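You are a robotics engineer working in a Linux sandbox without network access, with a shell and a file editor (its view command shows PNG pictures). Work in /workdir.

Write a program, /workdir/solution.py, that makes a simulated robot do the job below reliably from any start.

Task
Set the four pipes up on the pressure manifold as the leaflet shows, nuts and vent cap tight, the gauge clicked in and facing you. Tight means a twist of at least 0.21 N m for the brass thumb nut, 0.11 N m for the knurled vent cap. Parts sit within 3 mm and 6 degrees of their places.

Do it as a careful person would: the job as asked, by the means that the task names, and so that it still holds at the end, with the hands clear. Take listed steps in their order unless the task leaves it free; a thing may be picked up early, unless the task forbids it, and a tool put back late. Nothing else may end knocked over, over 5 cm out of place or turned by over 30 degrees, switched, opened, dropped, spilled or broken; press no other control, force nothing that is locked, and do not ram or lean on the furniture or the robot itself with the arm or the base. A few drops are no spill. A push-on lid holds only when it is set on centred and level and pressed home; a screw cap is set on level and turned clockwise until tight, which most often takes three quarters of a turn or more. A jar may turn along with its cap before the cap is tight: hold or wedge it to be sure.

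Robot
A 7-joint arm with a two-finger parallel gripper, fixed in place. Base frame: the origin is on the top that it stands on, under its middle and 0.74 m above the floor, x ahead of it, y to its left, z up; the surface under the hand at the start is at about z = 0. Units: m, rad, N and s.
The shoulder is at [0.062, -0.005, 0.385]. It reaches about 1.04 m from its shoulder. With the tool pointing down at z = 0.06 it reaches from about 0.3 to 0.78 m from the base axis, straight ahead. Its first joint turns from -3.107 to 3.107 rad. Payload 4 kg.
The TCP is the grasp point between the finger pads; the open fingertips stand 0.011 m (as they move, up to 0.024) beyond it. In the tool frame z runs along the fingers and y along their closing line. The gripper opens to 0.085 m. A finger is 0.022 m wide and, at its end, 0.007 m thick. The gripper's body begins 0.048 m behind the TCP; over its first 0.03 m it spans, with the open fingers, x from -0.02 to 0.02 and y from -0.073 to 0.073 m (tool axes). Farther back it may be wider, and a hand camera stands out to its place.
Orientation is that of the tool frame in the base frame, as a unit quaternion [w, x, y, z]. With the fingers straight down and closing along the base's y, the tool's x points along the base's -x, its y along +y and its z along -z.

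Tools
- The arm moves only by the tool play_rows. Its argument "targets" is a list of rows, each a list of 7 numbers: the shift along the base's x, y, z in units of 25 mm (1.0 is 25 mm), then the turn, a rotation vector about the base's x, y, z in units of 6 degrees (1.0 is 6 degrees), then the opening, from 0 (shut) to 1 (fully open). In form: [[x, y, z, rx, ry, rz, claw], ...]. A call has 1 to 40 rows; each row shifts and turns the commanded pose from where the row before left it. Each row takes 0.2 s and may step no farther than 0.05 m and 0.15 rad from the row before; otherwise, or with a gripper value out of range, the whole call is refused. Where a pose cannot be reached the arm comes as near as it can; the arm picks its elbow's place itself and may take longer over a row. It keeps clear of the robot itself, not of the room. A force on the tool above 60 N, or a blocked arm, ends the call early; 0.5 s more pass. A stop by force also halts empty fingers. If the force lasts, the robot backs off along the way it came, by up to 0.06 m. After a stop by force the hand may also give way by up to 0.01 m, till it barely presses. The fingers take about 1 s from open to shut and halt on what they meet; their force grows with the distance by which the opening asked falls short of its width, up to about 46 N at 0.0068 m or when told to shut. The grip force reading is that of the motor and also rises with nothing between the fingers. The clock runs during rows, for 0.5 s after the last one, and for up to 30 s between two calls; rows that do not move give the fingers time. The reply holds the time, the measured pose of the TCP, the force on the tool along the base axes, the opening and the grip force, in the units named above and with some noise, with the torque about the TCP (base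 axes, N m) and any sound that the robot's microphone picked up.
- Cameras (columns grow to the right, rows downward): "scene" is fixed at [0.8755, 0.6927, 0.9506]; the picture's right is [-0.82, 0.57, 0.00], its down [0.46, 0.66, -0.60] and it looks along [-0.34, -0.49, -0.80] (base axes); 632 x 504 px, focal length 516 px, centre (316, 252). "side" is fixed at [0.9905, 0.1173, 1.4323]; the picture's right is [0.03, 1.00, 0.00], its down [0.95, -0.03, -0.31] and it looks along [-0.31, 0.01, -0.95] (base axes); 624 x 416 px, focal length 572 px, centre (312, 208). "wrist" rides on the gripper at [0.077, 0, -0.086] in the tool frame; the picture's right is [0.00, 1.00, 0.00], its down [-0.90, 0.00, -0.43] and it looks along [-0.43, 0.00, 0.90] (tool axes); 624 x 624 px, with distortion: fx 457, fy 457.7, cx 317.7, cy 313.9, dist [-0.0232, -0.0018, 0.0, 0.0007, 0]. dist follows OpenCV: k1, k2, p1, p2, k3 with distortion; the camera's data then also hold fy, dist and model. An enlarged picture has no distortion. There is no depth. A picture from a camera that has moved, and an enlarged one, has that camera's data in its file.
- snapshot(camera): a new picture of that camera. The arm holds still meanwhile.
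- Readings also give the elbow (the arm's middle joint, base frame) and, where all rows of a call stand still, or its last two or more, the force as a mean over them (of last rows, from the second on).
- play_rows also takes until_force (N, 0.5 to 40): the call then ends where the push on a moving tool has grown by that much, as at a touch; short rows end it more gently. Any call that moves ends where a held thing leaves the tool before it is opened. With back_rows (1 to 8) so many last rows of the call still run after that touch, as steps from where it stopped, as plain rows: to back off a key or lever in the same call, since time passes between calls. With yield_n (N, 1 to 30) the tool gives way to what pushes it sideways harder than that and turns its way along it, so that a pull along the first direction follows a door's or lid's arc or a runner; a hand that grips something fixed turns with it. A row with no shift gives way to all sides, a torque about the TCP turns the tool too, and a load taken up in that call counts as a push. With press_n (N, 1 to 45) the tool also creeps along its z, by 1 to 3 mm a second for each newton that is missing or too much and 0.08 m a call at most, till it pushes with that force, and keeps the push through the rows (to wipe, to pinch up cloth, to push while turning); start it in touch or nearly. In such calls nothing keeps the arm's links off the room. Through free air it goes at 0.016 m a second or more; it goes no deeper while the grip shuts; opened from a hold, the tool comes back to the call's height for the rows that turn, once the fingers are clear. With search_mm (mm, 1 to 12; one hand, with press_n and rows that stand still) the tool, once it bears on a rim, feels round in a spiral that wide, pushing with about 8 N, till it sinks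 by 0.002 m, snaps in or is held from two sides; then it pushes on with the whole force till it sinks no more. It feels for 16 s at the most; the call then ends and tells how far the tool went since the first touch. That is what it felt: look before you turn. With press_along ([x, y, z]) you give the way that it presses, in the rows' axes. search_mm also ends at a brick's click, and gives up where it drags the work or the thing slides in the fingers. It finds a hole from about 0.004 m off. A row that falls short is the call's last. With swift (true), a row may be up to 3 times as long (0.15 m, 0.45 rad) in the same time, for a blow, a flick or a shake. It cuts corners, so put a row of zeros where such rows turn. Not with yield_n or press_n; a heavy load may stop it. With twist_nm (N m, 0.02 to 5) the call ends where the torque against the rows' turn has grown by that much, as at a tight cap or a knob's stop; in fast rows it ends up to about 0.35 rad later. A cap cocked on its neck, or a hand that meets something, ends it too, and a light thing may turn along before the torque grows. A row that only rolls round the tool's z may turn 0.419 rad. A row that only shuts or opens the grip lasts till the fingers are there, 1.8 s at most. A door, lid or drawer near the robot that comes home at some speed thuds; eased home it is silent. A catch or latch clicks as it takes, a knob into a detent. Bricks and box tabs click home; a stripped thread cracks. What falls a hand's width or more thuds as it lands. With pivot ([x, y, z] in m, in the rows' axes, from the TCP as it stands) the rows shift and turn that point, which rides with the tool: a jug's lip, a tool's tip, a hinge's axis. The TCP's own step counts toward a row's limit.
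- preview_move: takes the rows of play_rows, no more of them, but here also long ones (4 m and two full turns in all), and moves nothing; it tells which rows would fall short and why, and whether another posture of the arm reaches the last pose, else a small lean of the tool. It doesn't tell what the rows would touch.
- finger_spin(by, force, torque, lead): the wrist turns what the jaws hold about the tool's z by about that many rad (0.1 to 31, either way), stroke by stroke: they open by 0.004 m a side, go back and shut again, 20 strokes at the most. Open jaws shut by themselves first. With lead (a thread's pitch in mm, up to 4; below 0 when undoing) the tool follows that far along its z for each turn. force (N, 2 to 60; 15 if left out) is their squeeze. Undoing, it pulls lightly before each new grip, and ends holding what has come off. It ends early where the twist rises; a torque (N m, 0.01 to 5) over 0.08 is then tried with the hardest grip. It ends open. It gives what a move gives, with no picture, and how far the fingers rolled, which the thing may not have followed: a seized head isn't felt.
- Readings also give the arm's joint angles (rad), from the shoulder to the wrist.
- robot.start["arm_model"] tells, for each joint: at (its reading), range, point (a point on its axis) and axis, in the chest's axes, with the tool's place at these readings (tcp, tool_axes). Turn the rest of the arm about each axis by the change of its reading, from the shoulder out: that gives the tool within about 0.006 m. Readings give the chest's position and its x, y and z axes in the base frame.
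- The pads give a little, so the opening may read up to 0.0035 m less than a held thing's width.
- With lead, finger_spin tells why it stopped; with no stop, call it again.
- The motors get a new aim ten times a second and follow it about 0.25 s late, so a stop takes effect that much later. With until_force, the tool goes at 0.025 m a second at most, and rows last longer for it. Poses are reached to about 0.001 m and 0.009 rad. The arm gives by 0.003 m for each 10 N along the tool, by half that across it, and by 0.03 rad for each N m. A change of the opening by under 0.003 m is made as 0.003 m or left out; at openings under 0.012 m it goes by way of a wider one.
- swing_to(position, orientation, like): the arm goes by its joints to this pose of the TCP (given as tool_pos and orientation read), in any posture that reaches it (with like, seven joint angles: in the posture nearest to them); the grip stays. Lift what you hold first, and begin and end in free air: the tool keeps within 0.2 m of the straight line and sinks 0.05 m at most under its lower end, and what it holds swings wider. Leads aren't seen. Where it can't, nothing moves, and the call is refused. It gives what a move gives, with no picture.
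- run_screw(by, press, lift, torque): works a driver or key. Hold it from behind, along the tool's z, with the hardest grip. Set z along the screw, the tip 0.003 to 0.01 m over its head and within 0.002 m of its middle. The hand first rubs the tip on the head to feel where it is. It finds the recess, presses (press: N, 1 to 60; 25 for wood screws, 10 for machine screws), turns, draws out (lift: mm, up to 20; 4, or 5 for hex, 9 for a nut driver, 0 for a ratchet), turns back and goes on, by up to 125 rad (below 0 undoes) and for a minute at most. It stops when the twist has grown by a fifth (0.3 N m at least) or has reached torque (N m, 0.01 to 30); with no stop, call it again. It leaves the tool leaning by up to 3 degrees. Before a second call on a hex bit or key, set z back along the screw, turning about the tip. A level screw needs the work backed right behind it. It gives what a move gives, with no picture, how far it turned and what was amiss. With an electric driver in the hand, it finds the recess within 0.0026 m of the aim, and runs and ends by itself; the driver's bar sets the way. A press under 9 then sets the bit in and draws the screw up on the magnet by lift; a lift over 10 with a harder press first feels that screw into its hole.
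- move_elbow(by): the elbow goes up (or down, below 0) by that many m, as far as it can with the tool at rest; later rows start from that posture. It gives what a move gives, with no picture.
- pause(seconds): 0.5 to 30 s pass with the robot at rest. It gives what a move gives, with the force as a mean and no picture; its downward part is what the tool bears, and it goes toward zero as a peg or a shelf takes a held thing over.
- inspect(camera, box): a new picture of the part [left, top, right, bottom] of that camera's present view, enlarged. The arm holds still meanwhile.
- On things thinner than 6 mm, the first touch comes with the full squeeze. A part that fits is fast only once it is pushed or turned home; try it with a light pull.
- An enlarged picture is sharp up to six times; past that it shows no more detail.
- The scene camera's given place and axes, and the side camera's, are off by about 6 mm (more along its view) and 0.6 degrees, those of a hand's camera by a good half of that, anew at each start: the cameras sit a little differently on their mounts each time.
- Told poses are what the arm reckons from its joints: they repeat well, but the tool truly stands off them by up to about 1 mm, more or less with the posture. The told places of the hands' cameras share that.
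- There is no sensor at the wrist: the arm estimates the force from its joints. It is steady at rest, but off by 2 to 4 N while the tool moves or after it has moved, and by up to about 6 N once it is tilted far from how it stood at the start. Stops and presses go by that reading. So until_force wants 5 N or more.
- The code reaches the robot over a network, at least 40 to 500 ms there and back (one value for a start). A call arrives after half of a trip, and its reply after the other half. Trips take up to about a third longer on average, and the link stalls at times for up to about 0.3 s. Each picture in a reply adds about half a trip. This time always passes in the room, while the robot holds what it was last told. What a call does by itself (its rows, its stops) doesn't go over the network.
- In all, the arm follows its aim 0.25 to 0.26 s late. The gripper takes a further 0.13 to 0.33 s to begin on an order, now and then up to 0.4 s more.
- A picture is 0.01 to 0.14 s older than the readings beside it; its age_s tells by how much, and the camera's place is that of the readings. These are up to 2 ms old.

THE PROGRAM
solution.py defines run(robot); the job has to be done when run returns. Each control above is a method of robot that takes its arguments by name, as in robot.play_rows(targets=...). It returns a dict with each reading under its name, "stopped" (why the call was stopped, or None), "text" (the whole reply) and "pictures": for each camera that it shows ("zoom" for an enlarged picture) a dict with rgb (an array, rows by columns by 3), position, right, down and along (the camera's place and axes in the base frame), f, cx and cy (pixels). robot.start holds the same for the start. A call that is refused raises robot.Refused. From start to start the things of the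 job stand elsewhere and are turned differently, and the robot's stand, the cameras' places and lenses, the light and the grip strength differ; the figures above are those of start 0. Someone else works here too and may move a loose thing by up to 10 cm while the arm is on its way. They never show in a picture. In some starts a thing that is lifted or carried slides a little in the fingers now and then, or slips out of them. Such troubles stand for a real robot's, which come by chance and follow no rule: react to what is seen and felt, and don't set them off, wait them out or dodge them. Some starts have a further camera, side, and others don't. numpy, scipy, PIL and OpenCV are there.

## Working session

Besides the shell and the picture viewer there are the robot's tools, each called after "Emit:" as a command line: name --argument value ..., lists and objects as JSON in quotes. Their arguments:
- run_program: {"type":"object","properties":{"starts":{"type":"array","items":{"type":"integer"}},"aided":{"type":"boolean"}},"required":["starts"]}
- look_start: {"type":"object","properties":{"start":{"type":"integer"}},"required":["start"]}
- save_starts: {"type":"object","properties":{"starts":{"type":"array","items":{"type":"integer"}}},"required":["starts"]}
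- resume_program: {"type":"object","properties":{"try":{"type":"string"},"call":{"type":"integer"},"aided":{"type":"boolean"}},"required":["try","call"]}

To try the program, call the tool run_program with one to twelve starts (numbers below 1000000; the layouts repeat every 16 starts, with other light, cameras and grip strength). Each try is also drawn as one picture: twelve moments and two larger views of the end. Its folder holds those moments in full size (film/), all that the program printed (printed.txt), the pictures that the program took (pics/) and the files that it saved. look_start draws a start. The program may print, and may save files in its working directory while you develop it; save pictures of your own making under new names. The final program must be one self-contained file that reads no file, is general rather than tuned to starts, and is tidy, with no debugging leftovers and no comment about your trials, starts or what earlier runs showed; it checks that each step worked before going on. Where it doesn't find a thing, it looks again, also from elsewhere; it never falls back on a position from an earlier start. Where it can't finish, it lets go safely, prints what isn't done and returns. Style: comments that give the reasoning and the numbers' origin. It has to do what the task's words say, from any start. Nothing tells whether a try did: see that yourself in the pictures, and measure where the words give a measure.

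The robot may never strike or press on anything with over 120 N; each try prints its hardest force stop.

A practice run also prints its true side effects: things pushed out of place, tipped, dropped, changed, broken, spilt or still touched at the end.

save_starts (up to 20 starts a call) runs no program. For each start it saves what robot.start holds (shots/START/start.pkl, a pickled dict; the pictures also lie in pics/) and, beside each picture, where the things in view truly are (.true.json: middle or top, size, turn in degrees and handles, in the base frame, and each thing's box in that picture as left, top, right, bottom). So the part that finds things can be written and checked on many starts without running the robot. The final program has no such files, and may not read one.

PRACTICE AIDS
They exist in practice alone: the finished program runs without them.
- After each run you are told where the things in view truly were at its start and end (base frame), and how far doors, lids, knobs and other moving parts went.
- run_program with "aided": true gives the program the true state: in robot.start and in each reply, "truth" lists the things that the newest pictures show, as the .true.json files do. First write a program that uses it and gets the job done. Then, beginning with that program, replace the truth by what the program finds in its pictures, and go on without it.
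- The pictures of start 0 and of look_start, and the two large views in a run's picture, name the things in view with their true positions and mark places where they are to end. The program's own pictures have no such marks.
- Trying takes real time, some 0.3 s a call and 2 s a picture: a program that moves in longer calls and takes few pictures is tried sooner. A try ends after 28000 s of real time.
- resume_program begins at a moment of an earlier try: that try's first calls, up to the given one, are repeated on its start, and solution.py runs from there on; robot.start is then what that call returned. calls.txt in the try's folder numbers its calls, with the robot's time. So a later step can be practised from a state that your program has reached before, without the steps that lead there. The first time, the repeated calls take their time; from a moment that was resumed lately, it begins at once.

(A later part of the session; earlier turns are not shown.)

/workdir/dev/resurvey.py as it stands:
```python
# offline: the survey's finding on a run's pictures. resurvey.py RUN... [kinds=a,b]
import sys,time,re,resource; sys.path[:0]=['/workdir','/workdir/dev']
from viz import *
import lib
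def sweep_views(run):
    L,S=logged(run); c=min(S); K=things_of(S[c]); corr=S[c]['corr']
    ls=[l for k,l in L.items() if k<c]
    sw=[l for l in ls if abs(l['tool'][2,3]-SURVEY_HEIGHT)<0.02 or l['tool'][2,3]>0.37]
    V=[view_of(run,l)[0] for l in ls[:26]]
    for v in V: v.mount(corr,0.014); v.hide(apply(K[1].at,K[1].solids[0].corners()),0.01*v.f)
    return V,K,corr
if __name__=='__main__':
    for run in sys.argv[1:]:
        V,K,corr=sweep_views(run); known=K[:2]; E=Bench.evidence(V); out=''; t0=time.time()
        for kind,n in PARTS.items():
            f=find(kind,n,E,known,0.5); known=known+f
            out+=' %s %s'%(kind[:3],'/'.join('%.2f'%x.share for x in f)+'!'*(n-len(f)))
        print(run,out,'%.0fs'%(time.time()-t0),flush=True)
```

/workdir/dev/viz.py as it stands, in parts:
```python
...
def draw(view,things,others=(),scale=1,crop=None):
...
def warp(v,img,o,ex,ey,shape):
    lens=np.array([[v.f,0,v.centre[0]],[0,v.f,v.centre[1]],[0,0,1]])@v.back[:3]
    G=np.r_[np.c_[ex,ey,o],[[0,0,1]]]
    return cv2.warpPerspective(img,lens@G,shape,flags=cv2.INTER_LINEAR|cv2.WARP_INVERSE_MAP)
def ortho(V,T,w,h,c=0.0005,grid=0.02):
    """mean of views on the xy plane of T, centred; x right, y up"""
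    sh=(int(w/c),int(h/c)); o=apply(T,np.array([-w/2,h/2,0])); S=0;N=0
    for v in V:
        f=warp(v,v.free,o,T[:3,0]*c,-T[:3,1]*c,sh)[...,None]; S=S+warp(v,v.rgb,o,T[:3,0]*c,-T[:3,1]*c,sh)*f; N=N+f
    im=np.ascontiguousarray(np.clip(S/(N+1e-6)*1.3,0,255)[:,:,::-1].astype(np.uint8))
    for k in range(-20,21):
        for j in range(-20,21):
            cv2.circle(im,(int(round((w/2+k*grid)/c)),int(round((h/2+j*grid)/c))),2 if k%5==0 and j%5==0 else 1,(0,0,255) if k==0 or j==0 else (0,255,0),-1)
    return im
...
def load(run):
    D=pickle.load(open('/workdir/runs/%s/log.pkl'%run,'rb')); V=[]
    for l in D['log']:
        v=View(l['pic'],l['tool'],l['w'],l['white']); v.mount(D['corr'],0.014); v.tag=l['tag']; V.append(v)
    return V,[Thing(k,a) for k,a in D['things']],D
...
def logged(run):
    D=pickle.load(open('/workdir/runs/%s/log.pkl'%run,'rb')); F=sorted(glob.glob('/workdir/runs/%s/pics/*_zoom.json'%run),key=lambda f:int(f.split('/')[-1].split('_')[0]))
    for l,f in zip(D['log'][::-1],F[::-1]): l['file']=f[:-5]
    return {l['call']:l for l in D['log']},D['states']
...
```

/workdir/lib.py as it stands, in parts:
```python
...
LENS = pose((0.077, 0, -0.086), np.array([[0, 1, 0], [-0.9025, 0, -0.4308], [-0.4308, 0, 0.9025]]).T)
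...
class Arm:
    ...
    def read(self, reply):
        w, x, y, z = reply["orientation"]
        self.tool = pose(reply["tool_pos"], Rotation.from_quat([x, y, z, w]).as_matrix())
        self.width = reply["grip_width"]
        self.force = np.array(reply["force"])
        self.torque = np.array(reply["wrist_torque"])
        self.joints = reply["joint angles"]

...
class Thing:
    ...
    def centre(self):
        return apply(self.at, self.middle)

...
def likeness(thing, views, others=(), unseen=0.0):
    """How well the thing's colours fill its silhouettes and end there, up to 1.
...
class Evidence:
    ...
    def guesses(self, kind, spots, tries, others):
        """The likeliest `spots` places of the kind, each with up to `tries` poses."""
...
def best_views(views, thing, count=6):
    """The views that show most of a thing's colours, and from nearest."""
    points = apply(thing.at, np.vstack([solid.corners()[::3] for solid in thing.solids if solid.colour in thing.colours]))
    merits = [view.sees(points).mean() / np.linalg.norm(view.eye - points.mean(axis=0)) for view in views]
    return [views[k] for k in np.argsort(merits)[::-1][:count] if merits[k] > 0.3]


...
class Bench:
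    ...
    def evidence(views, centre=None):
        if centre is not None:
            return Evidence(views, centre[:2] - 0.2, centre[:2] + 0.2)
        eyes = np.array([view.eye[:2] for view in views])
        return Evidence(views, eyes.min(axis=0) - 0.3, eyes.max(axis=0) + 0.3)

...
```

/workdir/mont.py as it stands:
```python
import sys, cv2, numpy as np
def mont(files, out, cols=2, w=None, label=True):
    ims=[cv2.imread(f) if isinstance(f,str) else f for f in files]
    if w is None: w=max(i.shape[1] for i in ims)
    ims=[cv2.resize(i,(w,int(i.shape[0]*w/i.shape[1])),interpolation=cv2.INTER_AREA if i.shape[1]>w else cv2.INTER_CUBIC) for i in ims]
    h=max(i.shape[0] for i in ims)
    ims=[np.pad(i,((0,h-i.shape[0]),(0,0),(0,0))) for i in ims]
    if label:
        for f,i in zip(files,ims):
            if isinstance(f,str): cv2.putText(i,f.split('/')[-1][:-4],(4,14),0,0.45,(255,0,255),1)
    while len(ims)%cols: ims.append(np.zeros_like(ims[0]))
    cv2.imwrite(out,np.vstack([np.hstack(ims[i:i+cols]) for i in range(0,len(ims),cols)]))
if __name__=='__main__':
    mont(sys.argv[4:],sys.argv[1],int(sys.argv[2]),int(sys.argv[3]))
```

View /workdir/dbg/a.png

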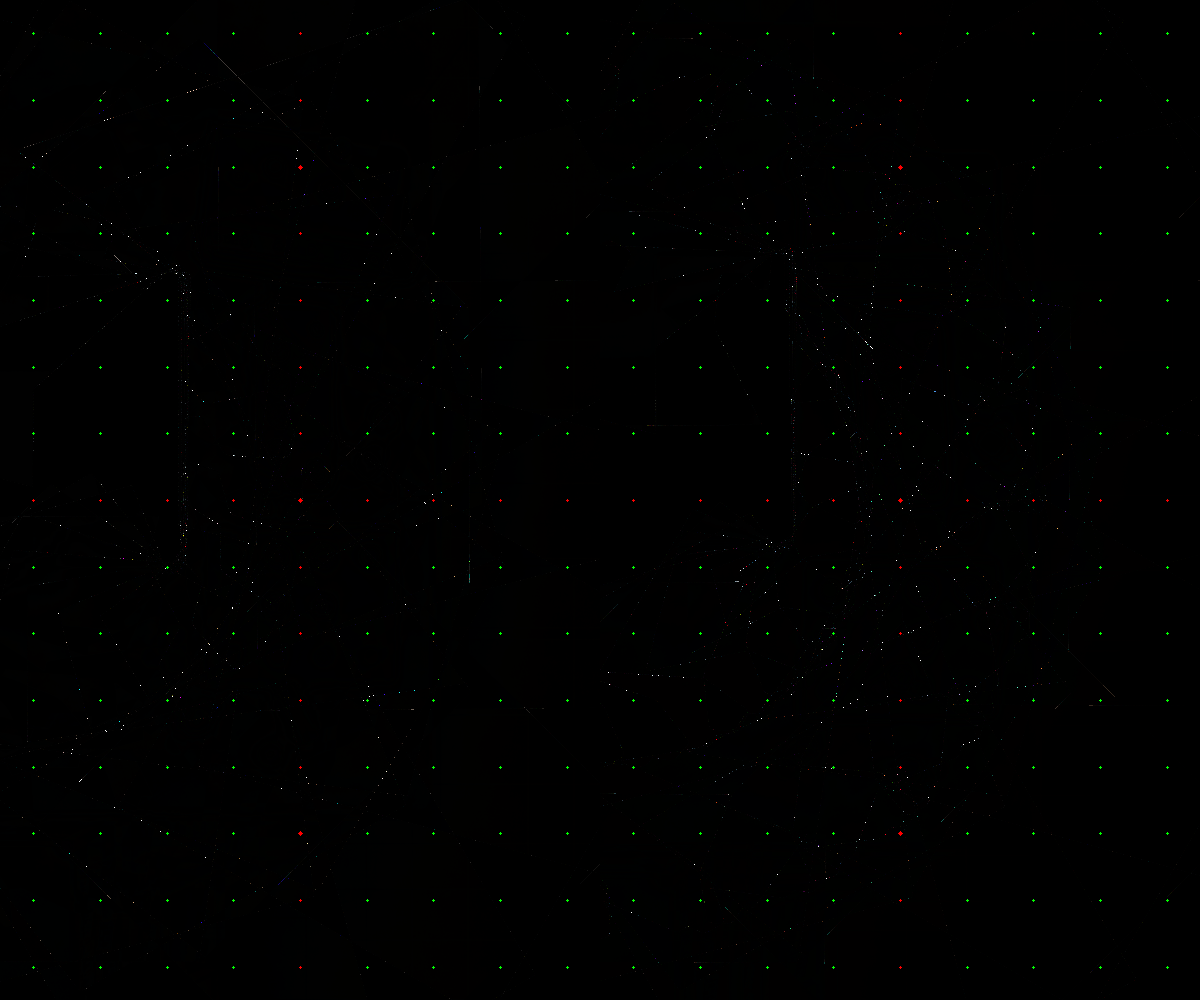

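```bash
cd /workdir; python3 - <<'E'
s=open('dev/viz.py').read()
s=s.replace("f=warp(v,v.free,o,T[:3,0]*c,-T[:3,1]*c,sh)[...,None];","f=warp(v,v.free,o,T[:3,0]*c,-T[:3,1]*c,sh)[...,None]/255.;").replace("*1.3,0,255","*1.1,0,255")
s=s.replace("    for l,f in zip(D['log'][::-1],F[::-1]): l['file']=f[:-5]","""    n=len(D['log']); eye=(D['log'][-1]['tool']@LENS)[:3,3]; eye0=(D['log'][0]['tool']@LENS)[:3,3]
    pos=lambda f:np.array(json.load(open(f))['position'])
    off=min(range(len(F)-n+1),key=lambda o:np.linalg.norm(pos(F[o+n-1])-eye)+np.linalg.norm(pos(F[o])-eye0))
    for l,f in zip(D['log'],F[off:]): l['file']=f[:-5]""")
open('dev/viz.py','w').write(s)
E
python3 dev/resurvey.py 036_start11; python3 - <<'E'
import sys; sys.path[:0]=['/workdir','/workdir/dev']
from resurvey import *
V,K,corr=sweep_views('036_start13'); E=Bench.evidence(V); known=K[:2]+[k for k in K if k.kind=='yoke']
G=E.guesses('gauge',8,6,known)
for g in G[0]: print(np.round(g.centre()*1e3),np.round(g.at[:3,1:3].T,2).tolist(),'%.2f'%likeness(g,best_views(V,g),known))
vs=best_views(V,G[0][0],3)
mont([draw(v,[G[0][0]],[],2,(G[0][0].centre(),0.1)) for v in vs],'dbg/a.png',3,400)
E
```

```text
036_start11  yok 1.00 gau 0.95 blu 0.93 gre 0.96 bla 0.78 yel 0.99 sto 0.96/0.96/0.96/0.96 nut 0.96/0.95 gas 0.96/0.96/0.96/0.96 cap 0.99 27s
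[375. 484.  18.] [[-0.0, 0.0, -1.0], [-0.34, 0.94, 0.0]] -0.94
[369. 481.  18.] [[-0.0, 0.0, -1.0], [-0.64, 0.77, 0.0]] -0.99
[375. 484.  18.] [[0.0, -0.0, 1.0], [-0.34, 0.94, 0.0]] 0.77
[369. 481.  18.] [[0.0, -0.0, 1.0], [-0.64, 0.77, 0.0]] 0.86
[381. 484.  18.] [[-0.0, -0.0, 1.0], [0.0, 1.0, 0.0]] 0.33
[381. 484.  18.] [[0.0, 0.0, -1.0], [0.0, 1.0, 0.0]] -1.04
```

View /workdir/dbg/a.png

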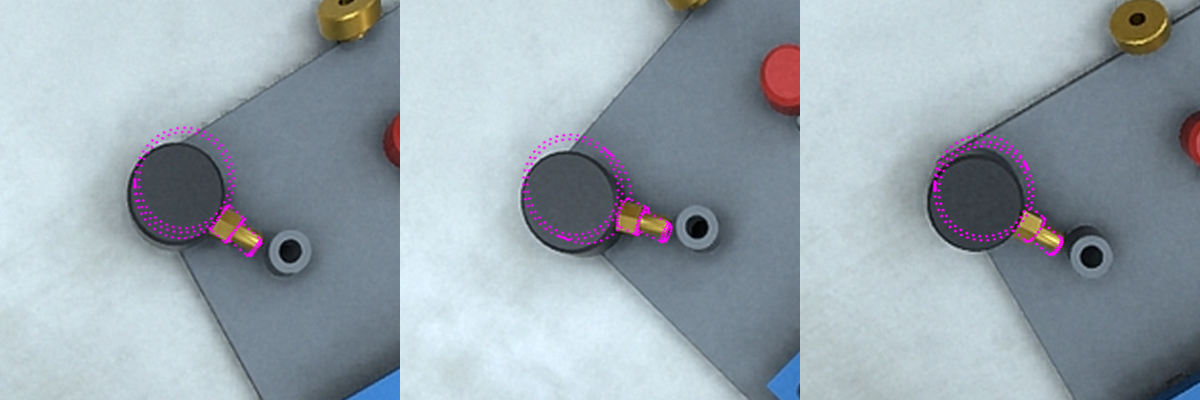

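```bash
cd /workdir; ls; wc -l src/*.py dev/*.py
```

```text
__pycache__
build.py
cal0.py
dbg
dev
kin0.py
lib.py
meas.py
meas1.py
meas2.py
mont.py
pics
runs
shots
show.py
solution.py
src
start0
xlib.py
    19 src/00_head.py
   173 src/10_geom.py
   191 src/20_arm.py
   142 src/25_parts.py
    76 src/30_view.py
   150 src/35_fit.py
   190 src/40_search.py
    74 src/45_room.py
   103 src/47_grips.py
    72 src/48_plans.py
   307 src/50_bench.py
   169 src/60_hands.py
    40 src/65_gasket.py
    28 src/67_thread.py
   379 src/70_job.py
    10 dev/data.py
   129 dev/log.py
     6 dev/moves.py
    39 dev/percep.py
    38 dev/plans.py
    11 dev/replay.py
    18 dev/resurvey.py
     8 dev/see.py
    17 dev/survey0.py
    23 dev/survey1.py
    20 dev/t_all.py
    26 dev/t_capgauge.py
    18 dev/t_gasket.py
    33 dev/t_torque.py
    52 dev/viz.py
  2561 total
```

```bash
cd /workdir; cat src/00_head.py src/10_geom.py src/20_arm.py
```

```text
import collections
import copy
import functools
import itertools

import cv2
import numpy as np
from scipy import ndimage
from scipy.linalg import block_diag
from scipy.spatial import cKDTree
from scipy.spatial.transform import Rotation


class Trouble(Exception):
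    """A step went wrong in a way that calls for a fresh look."""


class Lost(Trouble):
    """A thing wasn't found anywhere on the table."""
# ---------------------------------------------------------------------------
# Poses (4 x 4 matrices, metres) and solids
# ---------------------------------------------------------------------------

MM = 0.001
UP = np.array([0.0, 0.0, 1.0])


def ramp(x, zero, one):
    return np.clip((x - zero) / (one - zero), 0, 1)


def unit(v):
    v = np.asarray(v, float)
    return v / (np.linalg.norm(v, axis=-1, keepdims=True) + 1e-12)


def turn(vector):
    return Rotation.from_rotvec(vector).as_matrix()


def turn_of(matrix):
    return Rotation.from_matrix(matrix).as_rotvec()


def pose(at=(0, 0, 0), rot=None):
    T = np.eye(4)
    T[:3, 3] = at
    if rot is not None:
        T[:3, :3] = rot
    return T


def flat_pose(x, y, z, yaw=0.0):
    return pose((x, y, z), turn(UP * yaw))


def inverse(T):
    return pose(-T[:3, :3].T @ T[:3, 3], T[:3, :3].T)


def apply(T, points):
    return np.asarray(points) @ T[:3, :3].T + T[:3, 3]


def shifted(T, by):
    """A pose, or a stack of poses, moved along the base's axes."""
    moved = np.array(T)
    moved[..., :3, 3] += by
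    return moved


def raised(T, by):
    return shifted(T, UP * by)


def heading(v):
    return np.arctan2(v[1], v[0])


def wrap(angle):
    return (angle + np.pi) % (2 * np.pi) - np.pi


def angle_between(a, b):
    return np.arccos(np.clip(unit(a) @ unit(b), -1, 1))


def tilt_of(T):
    return angle_between(T[:3, 2], UP)


def turn_onto(a, b):
    """The shortest turn that takes direction a to direction b."""
    axis = np.cross(a, b)
    if np.linalg.norm(axis) < 1e-9:
        axis = np.cross(a, (0.6, 0.8, 0.1))
    return turn(unit(axis) * angle_between(a, b))


class Lathe:
    """A turned solid. Its outline is a list of (radius, height) in mm that
    starts at the bottom and runs outward, up and back in."""

    def __init__(self, outline, colour=None, at=None):
        self.outline = np.array(outline, float) * MM
        self.colour = colour
        self.at = np.eye(4) if at is None else at
        self.back = inverse(self.at)
        self.reach = np.linalg.norm(self.outline, axis=1).max()
        sides = unit(np.diff(self.outline, axis=0))
        sharp = (sides * np.roll(sides, 1, axis=0)).sum(axis=1) < 0.8
        rims = self.outline[:-1][sharp] if len(sides) > 1 else self.outline[1:]
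        r, z, a = np.array([(r, z, a) for r, z in rims if r > 0
                            for a in np.linspace(0, 2 * np.pi, int(12 + 1400 * r), endpoint=False)]).T
        self.rim_points = np.c_[r * np.cos(a), r * np.sin(a), z]
        self.rim_ways = np.c_[-np.sin(a), np.cos(a), 0 * a]
        walls = []
        for p, q in zip(self.outline, self.outline[1:]):
            if q[1] - p[1] > 2 * MM:
                n = int(np.clip((q[1] - p[1]) / (3 * MM), 1, 16))
                walls += [(*(p + (q - p) * (i + 0.5) / n), (q[0] - p[0]) / (q[1] - p[1])) for i in range(n)]
        self.walls = np.array(walls).reshape(-1, 3)

    def corners(self):
        return apply(self.at, self.rim_points)

    def edges(self, eye):
        """Points that may lie on an edge as seen from eye, and their tangents."""
        eye = apply(self.back, eye)
        r, z, slope = np.repeat(self.walls, 2, axis=0).T
        # A wall's limb is where its normal stands square to the line of sight.
        cosine = (r + slope * (eye[2] - z)) / (np.hypot(eye[0], eye[1]) + 1e-9)
        a = heading(eye) + np.arccos(np.clip(cosine, -1, 1)) * np.resize([1, -1], len(r))
        points = np.r_[self.rim_points, np.c_[r * np.cos(a), r * np.sin(a), z]]
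        ways = np.r_[self.rim_ways, np.c_[slope * np.cos(a), slope * np.sin(a), 1 + 0 * a]]
        return apply(self.at, points), ways @ self.at[:3, :3].T

    def hit(self, eye, rays):
        """How far each unit ray runs from eye before it meets the solid."""
        eye, rays = apply(self.back, eye), rays @ self.at[:3, :3]
        depth = np.full(len(rays), np.inf)
        near = eye @ eye - (rays @ eye) ** 2 < self.reach ** 2
        if not near.any():
            return depth
        dx, dy, dz = rays[near].T[:, :, None]
        (r0, z0), (r1, z1) = self.outline[:-1].T, self.outline[1:].T
        level = np.abs(z1 - z0) < 1e-9
        with np.errstate(all="ignore"):
            t = (z0[level] - eye[2]) / dz
            r = np.hypot(eye[0] + t * dx, eye[1] + t * dy)
            found = [np.where((t > 0) & ((r - r0[level]) * (r - r1[level]) <= 0), t, np.inf)]
            r0, z0, r1, z1 = r0[~level], z0[~level], r1[~level], z1[~level]
            slope = (r1 - r0) / (z1 - z0)
            at_eye = r0 + slope * (eye[2] - z0)
            a = dx ** 2 + dy ** 2 - (slope * dz) ** 2
            b = eye[0] * dx + eye[1] * dy - at_eye * slope * dz
            root = np.sqrt(b ** 2 - a * (eye[0] ** 2 + eye[1] ** 2 - at_eye ** 2))
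            for t in ((-b - root) / a, (-b + root) / a):
                z = eye[2] + t * dz
                found.append(np.where((t > 0) & ((z - z0) * (z - z1) <= 0), t, np.inf))
        depth[near] = np.hstack(found).min(axis=1)
        return depth


class Block:
    """A box between two corners, given in mm."""

    def __init__(self, low, high, colour=None, at=None):
        self.low, self.high = np.minimum(low, high) * MM, np.maximum(low, high) * MM
        self.colour = colour
        self.at = np.eye(4) if at is None else at
        self.back = inverse(self.at)

    def corners(self):
        return apply(self.at, np.stack(np.meshgrid(*zip(self.low, self.high)), -1).reshape(-1, 3))

    def edges(self, eye):
        """Points along the twelve edges, and the edges' directions."""
        points, ways = [], []
        for k in range(3):
            n = int(np.ceil((self.high[k] - self.low[k]) / (6 * MM)))
            spans = list(zip(self.low, self.high))
            spans[k] = self.low[k] + (self.high[k] - self.low[k]) * (np.arange(n) + 0.5) / n
            points.append(np.stack(np.meshgrid(*spans), -1).reshape(-1, 3))
            ways.append(np.tile(np.eye(3)[k], (4 * n, 1)))
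        return apply(self.at, np.vstack(points)), np.vstack(ways) @ self.at[:3, :3].T

    def hit(self, eye, rays):
        eye, rays = apply(self.back, eye), rays @ self.at[:3, :3] + 1e-12
        a, b = (self.low - eye) / rays, (self.high - eye) / rays
        enter, leave = np.minimum(a, b).max(axis=1), np.maximum(a, b).min(axis=1)
        return np.where((enter < leave) & (enter > 0), enter, np.inf)
# ---------------------------------------------------------------------------
# The arm and the hand
# ---------------------------------------------------------------------------

# Link lengths from robot.start["arm_model"]; WRIST runs from joint 6 to the TCP.
SHOULDER = np.array([0.06, 0.0, 0.385])
UPPER_ARM, FOREARM, WRIST = 0.4208, 0.3143, 0.3095
FULL_OPEN = 0.085
# The wrist camera in the tool frame: its columns are right, down and along.
LENS = pose((0.077, 0, -0.086), np.array([[0, 1, 0], [-0.9025, 0, -0.4308], [-0.4308, 0, 0.9025]]).T)
DOWN = np.diag([1.0, -1.0, -1.0])


def tip(width):
    """How far the fingertips stand beyond the TCP. They swing on a 57 mm link,
    from 11 mm when open to 24 mm when shut."""
    return -0.0327 + np.sqrt(0.05715 ** 2 - (width / 2 - 0.0049) ** 2)


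def hand_solids(width):
    """Fingers and palm in the tool frame, as the cameras show them."""
    w, t = width / MM / 2, tip(width) / MM
    solids = [Block((-20, -38, -49), (20, 38, -102))]
    for s in (-1, 1):
        solids += [Block((-11, s * w, t), (11, s * (w + 7), t - 38)),
                   Block((-9, s * (w + 7), t - 7), (9, s * (w + 13), t - 45)),
                   Block((-14, s * w, t - 45), (14, s * (w + 32), -75)),
                   Block((-20, s * 30, -66), (20, s * (66 + w / 5), -95))]
    return solids


def skin(block, step):
    """Points on the faces of a block, about step apart."""
    spans = [np.linspace(lo, hi, int(np.ceil((hi - lo) / step)) + 1) for lo, hi in zip(block.low, block.high)]
    points = np.stack(np.meshgrid(*spans), -1).reshape(-1, 3)
    return points[(np.isclose(points, block.low) | np.isclose(points, block.high)).any(axis=1)]


def sleeve(radius, start, end, step):
    a, z = np.meshgrid(np.arange(0, 2 * np.pi, step / radius), np.arange(start, end, -step))
    return np.c_[radius * np.cos(a.ravel()), radius * np.sin(a.ravel()), z.ravel()]


# What rides behind the palm: the gripper's round body, its plug, the camera
# with its strut, the vision module and the wrist itself.
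HAND_BACK = np.vstack([sleeve(0.038, -0.102, -0.14, 0.012), sleeve(0.048, -0.14, -0.35, 0.025),
                       skin(Block((-55, -20, -84), (-32, 20, -121)), 0.011),
                       skin(Block((62, -14, -83), (98, 14, -117)), 0.01),
                       skin(Block((30, -6, -96), (62, 6, -117)), 0.012),
                       skin(Block((40, -46, -138), (76, 46, -168)), 0.02)])


@functools.lru_cache(None)
def hand_points(width):
    solids = hand_solids(width)
    return np.vstack([HAND_BACK] + [skin(b, 0.0045 if b.high[2] > -0.01 else 0.008) for b in solids])


def posture(tools):
    """The arm at each of the tool poses, with its elbow up: the places of wrist
    and elbow, and a cost that grows as the joints near their stops."""
    rot = tools[:, :3, :3]
    wrist = tools[:, :3, 3] - WRIST * rot[:, :, 2]
    way = wrist - SHOULDER
    span, flat = np.linalg.norm(way, axis=1), np.hypot(way[:, 0], way[:, 1])
    out = np.c_[way[:, :2] / flat[:, None], 0 * flat]
    cosine = (FOREARM ** 2 + span ** 2 - UPPER_ARM ** 2) / (2 * FOREARM * span)
    slope = (np.arctan2(way[:, 2], flat) - np.arccos(np.clip(cosine, -1, 1)))[:, None]
    along = np.cos(slope) * out + np.sin(slope) * UP
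    over = np.cos(slope) * UP - np.sin(slope) * out
    elbow = wrist - FOREARM * along
    rel = np.stack([over, np.cross(along, over), along], 1) @ rot
    bend = np.arccos(np.clip(rel[:, 2, 2], -1, 1))
    roll = np.arctan2(rel[:, 1, 0] - rel[:, 0, 1], rel[:, 0, 0] + rel[:, 1, 1])
    # Joint 4 allows spans of 0.243 to 0.735 m, joint 6 2.04 rad and joint 7 3.05 rad.
    # An upper arm that stands upright may tip over backward, where joint 1 runs out.
    forward = ((elbow - SHOULDER) * out).sum(axis=1)
    limits = np.array([ramp(span, 0.3, 0.27), ramp(span, 0.69, 0.725), ramp(forward, 0.1, 0.06),
                       ramp(bend, 1.6, 1.85), ramp(np.abs(roll), 2.3, 2.7)])
    return wrist, elbow, np.where(limits.max(axis=0) < 1, 0.3 * limits.sum(axis=0) + 0.03 * roll ** 2, np.inf)


def to_polar(T):
    """A tool pose as radius, azimuth, height, lean (two numbers) and roll, the
    last three taken from the arm's own plane. Blending these never winds the
    wrist past its stop. Roll 0 has the camera on the far side."""
    way = T[:3, 3] - SHOULDER
    rot = turn(-UP * heading(way)) @ T[:3, :3]
    lean = turn_onto(-UP, rot[:, 2])
    return np.r_[np.hypot(way[0], way[1]), heading(way), T[2, 3], turn_of(lean)[:2], heading(lean.T @ rot[:, 0])]


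def from_polar(polar):
    radius, azimuth, z, lean_x, lean_y, roll = polar
    swing = turn(UP * azimuth)
    return pose(SHOULDER * (1, 1, 0) + swing @ (radius, 0, z),
                swing @ turn((lean_x, lean_y, 0)) @ turn(UP * roll) @ DOWN)


def blend(a, b, step, turn_step=0.12):
    """The poses of a straight move from a to b, one for each row."""
    shift, spin = b[:3, 3] - a[:3, 3], turn_of(b[:3, :3] @ a[:3, :3].T)
    n = int(max(1, np.ceil(np.linalg.norm(shift) / step), np.ceil(np.linalg.norm(spin) / turn_step)))
    return [pose(a[:3, 3] + shift * k / n, turn(spin * k / n) @ a[:3, :3]) for k in range(1, n + 1)]


class Arm:
    """Rows count from the commanded pose, so that pose is kept here as `aim`,
    beside the measured one, `tool`."""

    def __init__(self, robot):
        self.robot = robot
        self.read(robot.start)
        self.aim = self.tool
        self.opening = self.width
        self.heard = ""

    def read(self, reply):
        w, x, y, z = reply["orientation"]
        self.tool = pose(reply["tool_pos"], Rotation.from_quat([x, y, z, w]).as_matrix())
        self.width = reply["grip_width"]
        self.force = np.array(reply["force"])
        self.torque = np.array(reply["wrist_torque"])
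        self.joints = reply["joint angles"]

    def call(self, name, **arguments):
        try:
            reply = getattr(self.robot, name)(**arguments)
        except self.robot.Refused as refusal:
            raise Trouble(f"{name} was refused ({refusal})")
        if "tool_pos" in reply:
            self.read(reply)
        self.heard += str(reply.get("heard") or "")
        return reply

    def rows(self, poses, openings=None):
        rows = []
        for a, b, opening in zip([self.aim] + poses, poses, openings or [self.opening] * len(poses)):
            spin = turn_of(b[:3, :3] @ a[:3, :3].T) / np.radians(6)
            rows.append([float(v) for v in (*(b - a)[:3, 3] / 0.025, *spin, min(opening / FULL_OPEN, 1))])
        return rows

    def follow(self, poses, openings=None, **options):
        """Plays one row for each pose. Returns why it stopped early, or None."""
        for k in range(0, len(poses), 40):
            some = openings and openings[k:k + 40]
            self.reply = self.call("play_rows", targets=self.rows(poses[k:k + 40], some), **options)
            self.aim, self.opening = poses[k:k + 40][-1], some[-1] if some else self.opening
            if self.reply["stopped"]:
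                self.aim = self.tool
                return self.reply["stopped"]
        return None

    def reaches(self, poses):
        """Asks the robot whether it can follow the poses."""
        some = poses[::-1][::len(poses) // 30 + 1][::-1]
        try:
            return "fall short" not in self.call("preview_move", targets=self.rows(some))["text"]
        except Trouble:
            return False

    def polar(self):
        """The aim in polar form, with a roll of near half a turn on the side where joint 7 stands."""
        polar = to_polar(self.aim)
        if abs(polar[5]) > 2 and polar[5] * self.joints[6] < 0:
            polar[5] += 2 * np.pi * np.sign(self.joints[6])
        return polar

    def line(self, to, step=0.03, **options):
        return self.follow(blend(self.aim, to, step), **options)

    def settle(self, to, within=0.5 * MM):
        """Joint friction leaves the tool up to 2 mm off its aim. Taking out the
        whole error at once only overshoots, so 70 % goes in each round."""
        for _ in range(4):
            error, spin = (to - self.tool)[:3, 3], turn_of(to[:3, :3] @ self.tool[:3, :3].T)
            if np.abs(error).max() < within and np.linalg.norm(spin) < 12 * within:
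                break
            aim = pose(self.aim[:3, 3] + 0.7 * error, turn(0.7 * spin) @ self.aim[:3, :3])
            self.line(aim, max(np.linalg.norm(error) / 3, 0.2 * MM))
        self.aim = to

    def square_up(self):
        """Swinging about, the elbow drifts sideways. Kept up, it clears the
        table, and the arm's errors are much the same each time."""
        if abs(self.joints[2]) > 0.3:
            self.call("move_elbow", by=0.3)
        self.aim = self.tool

    def grip(self, opening):
        self.follow([self.aim], [opening])
```

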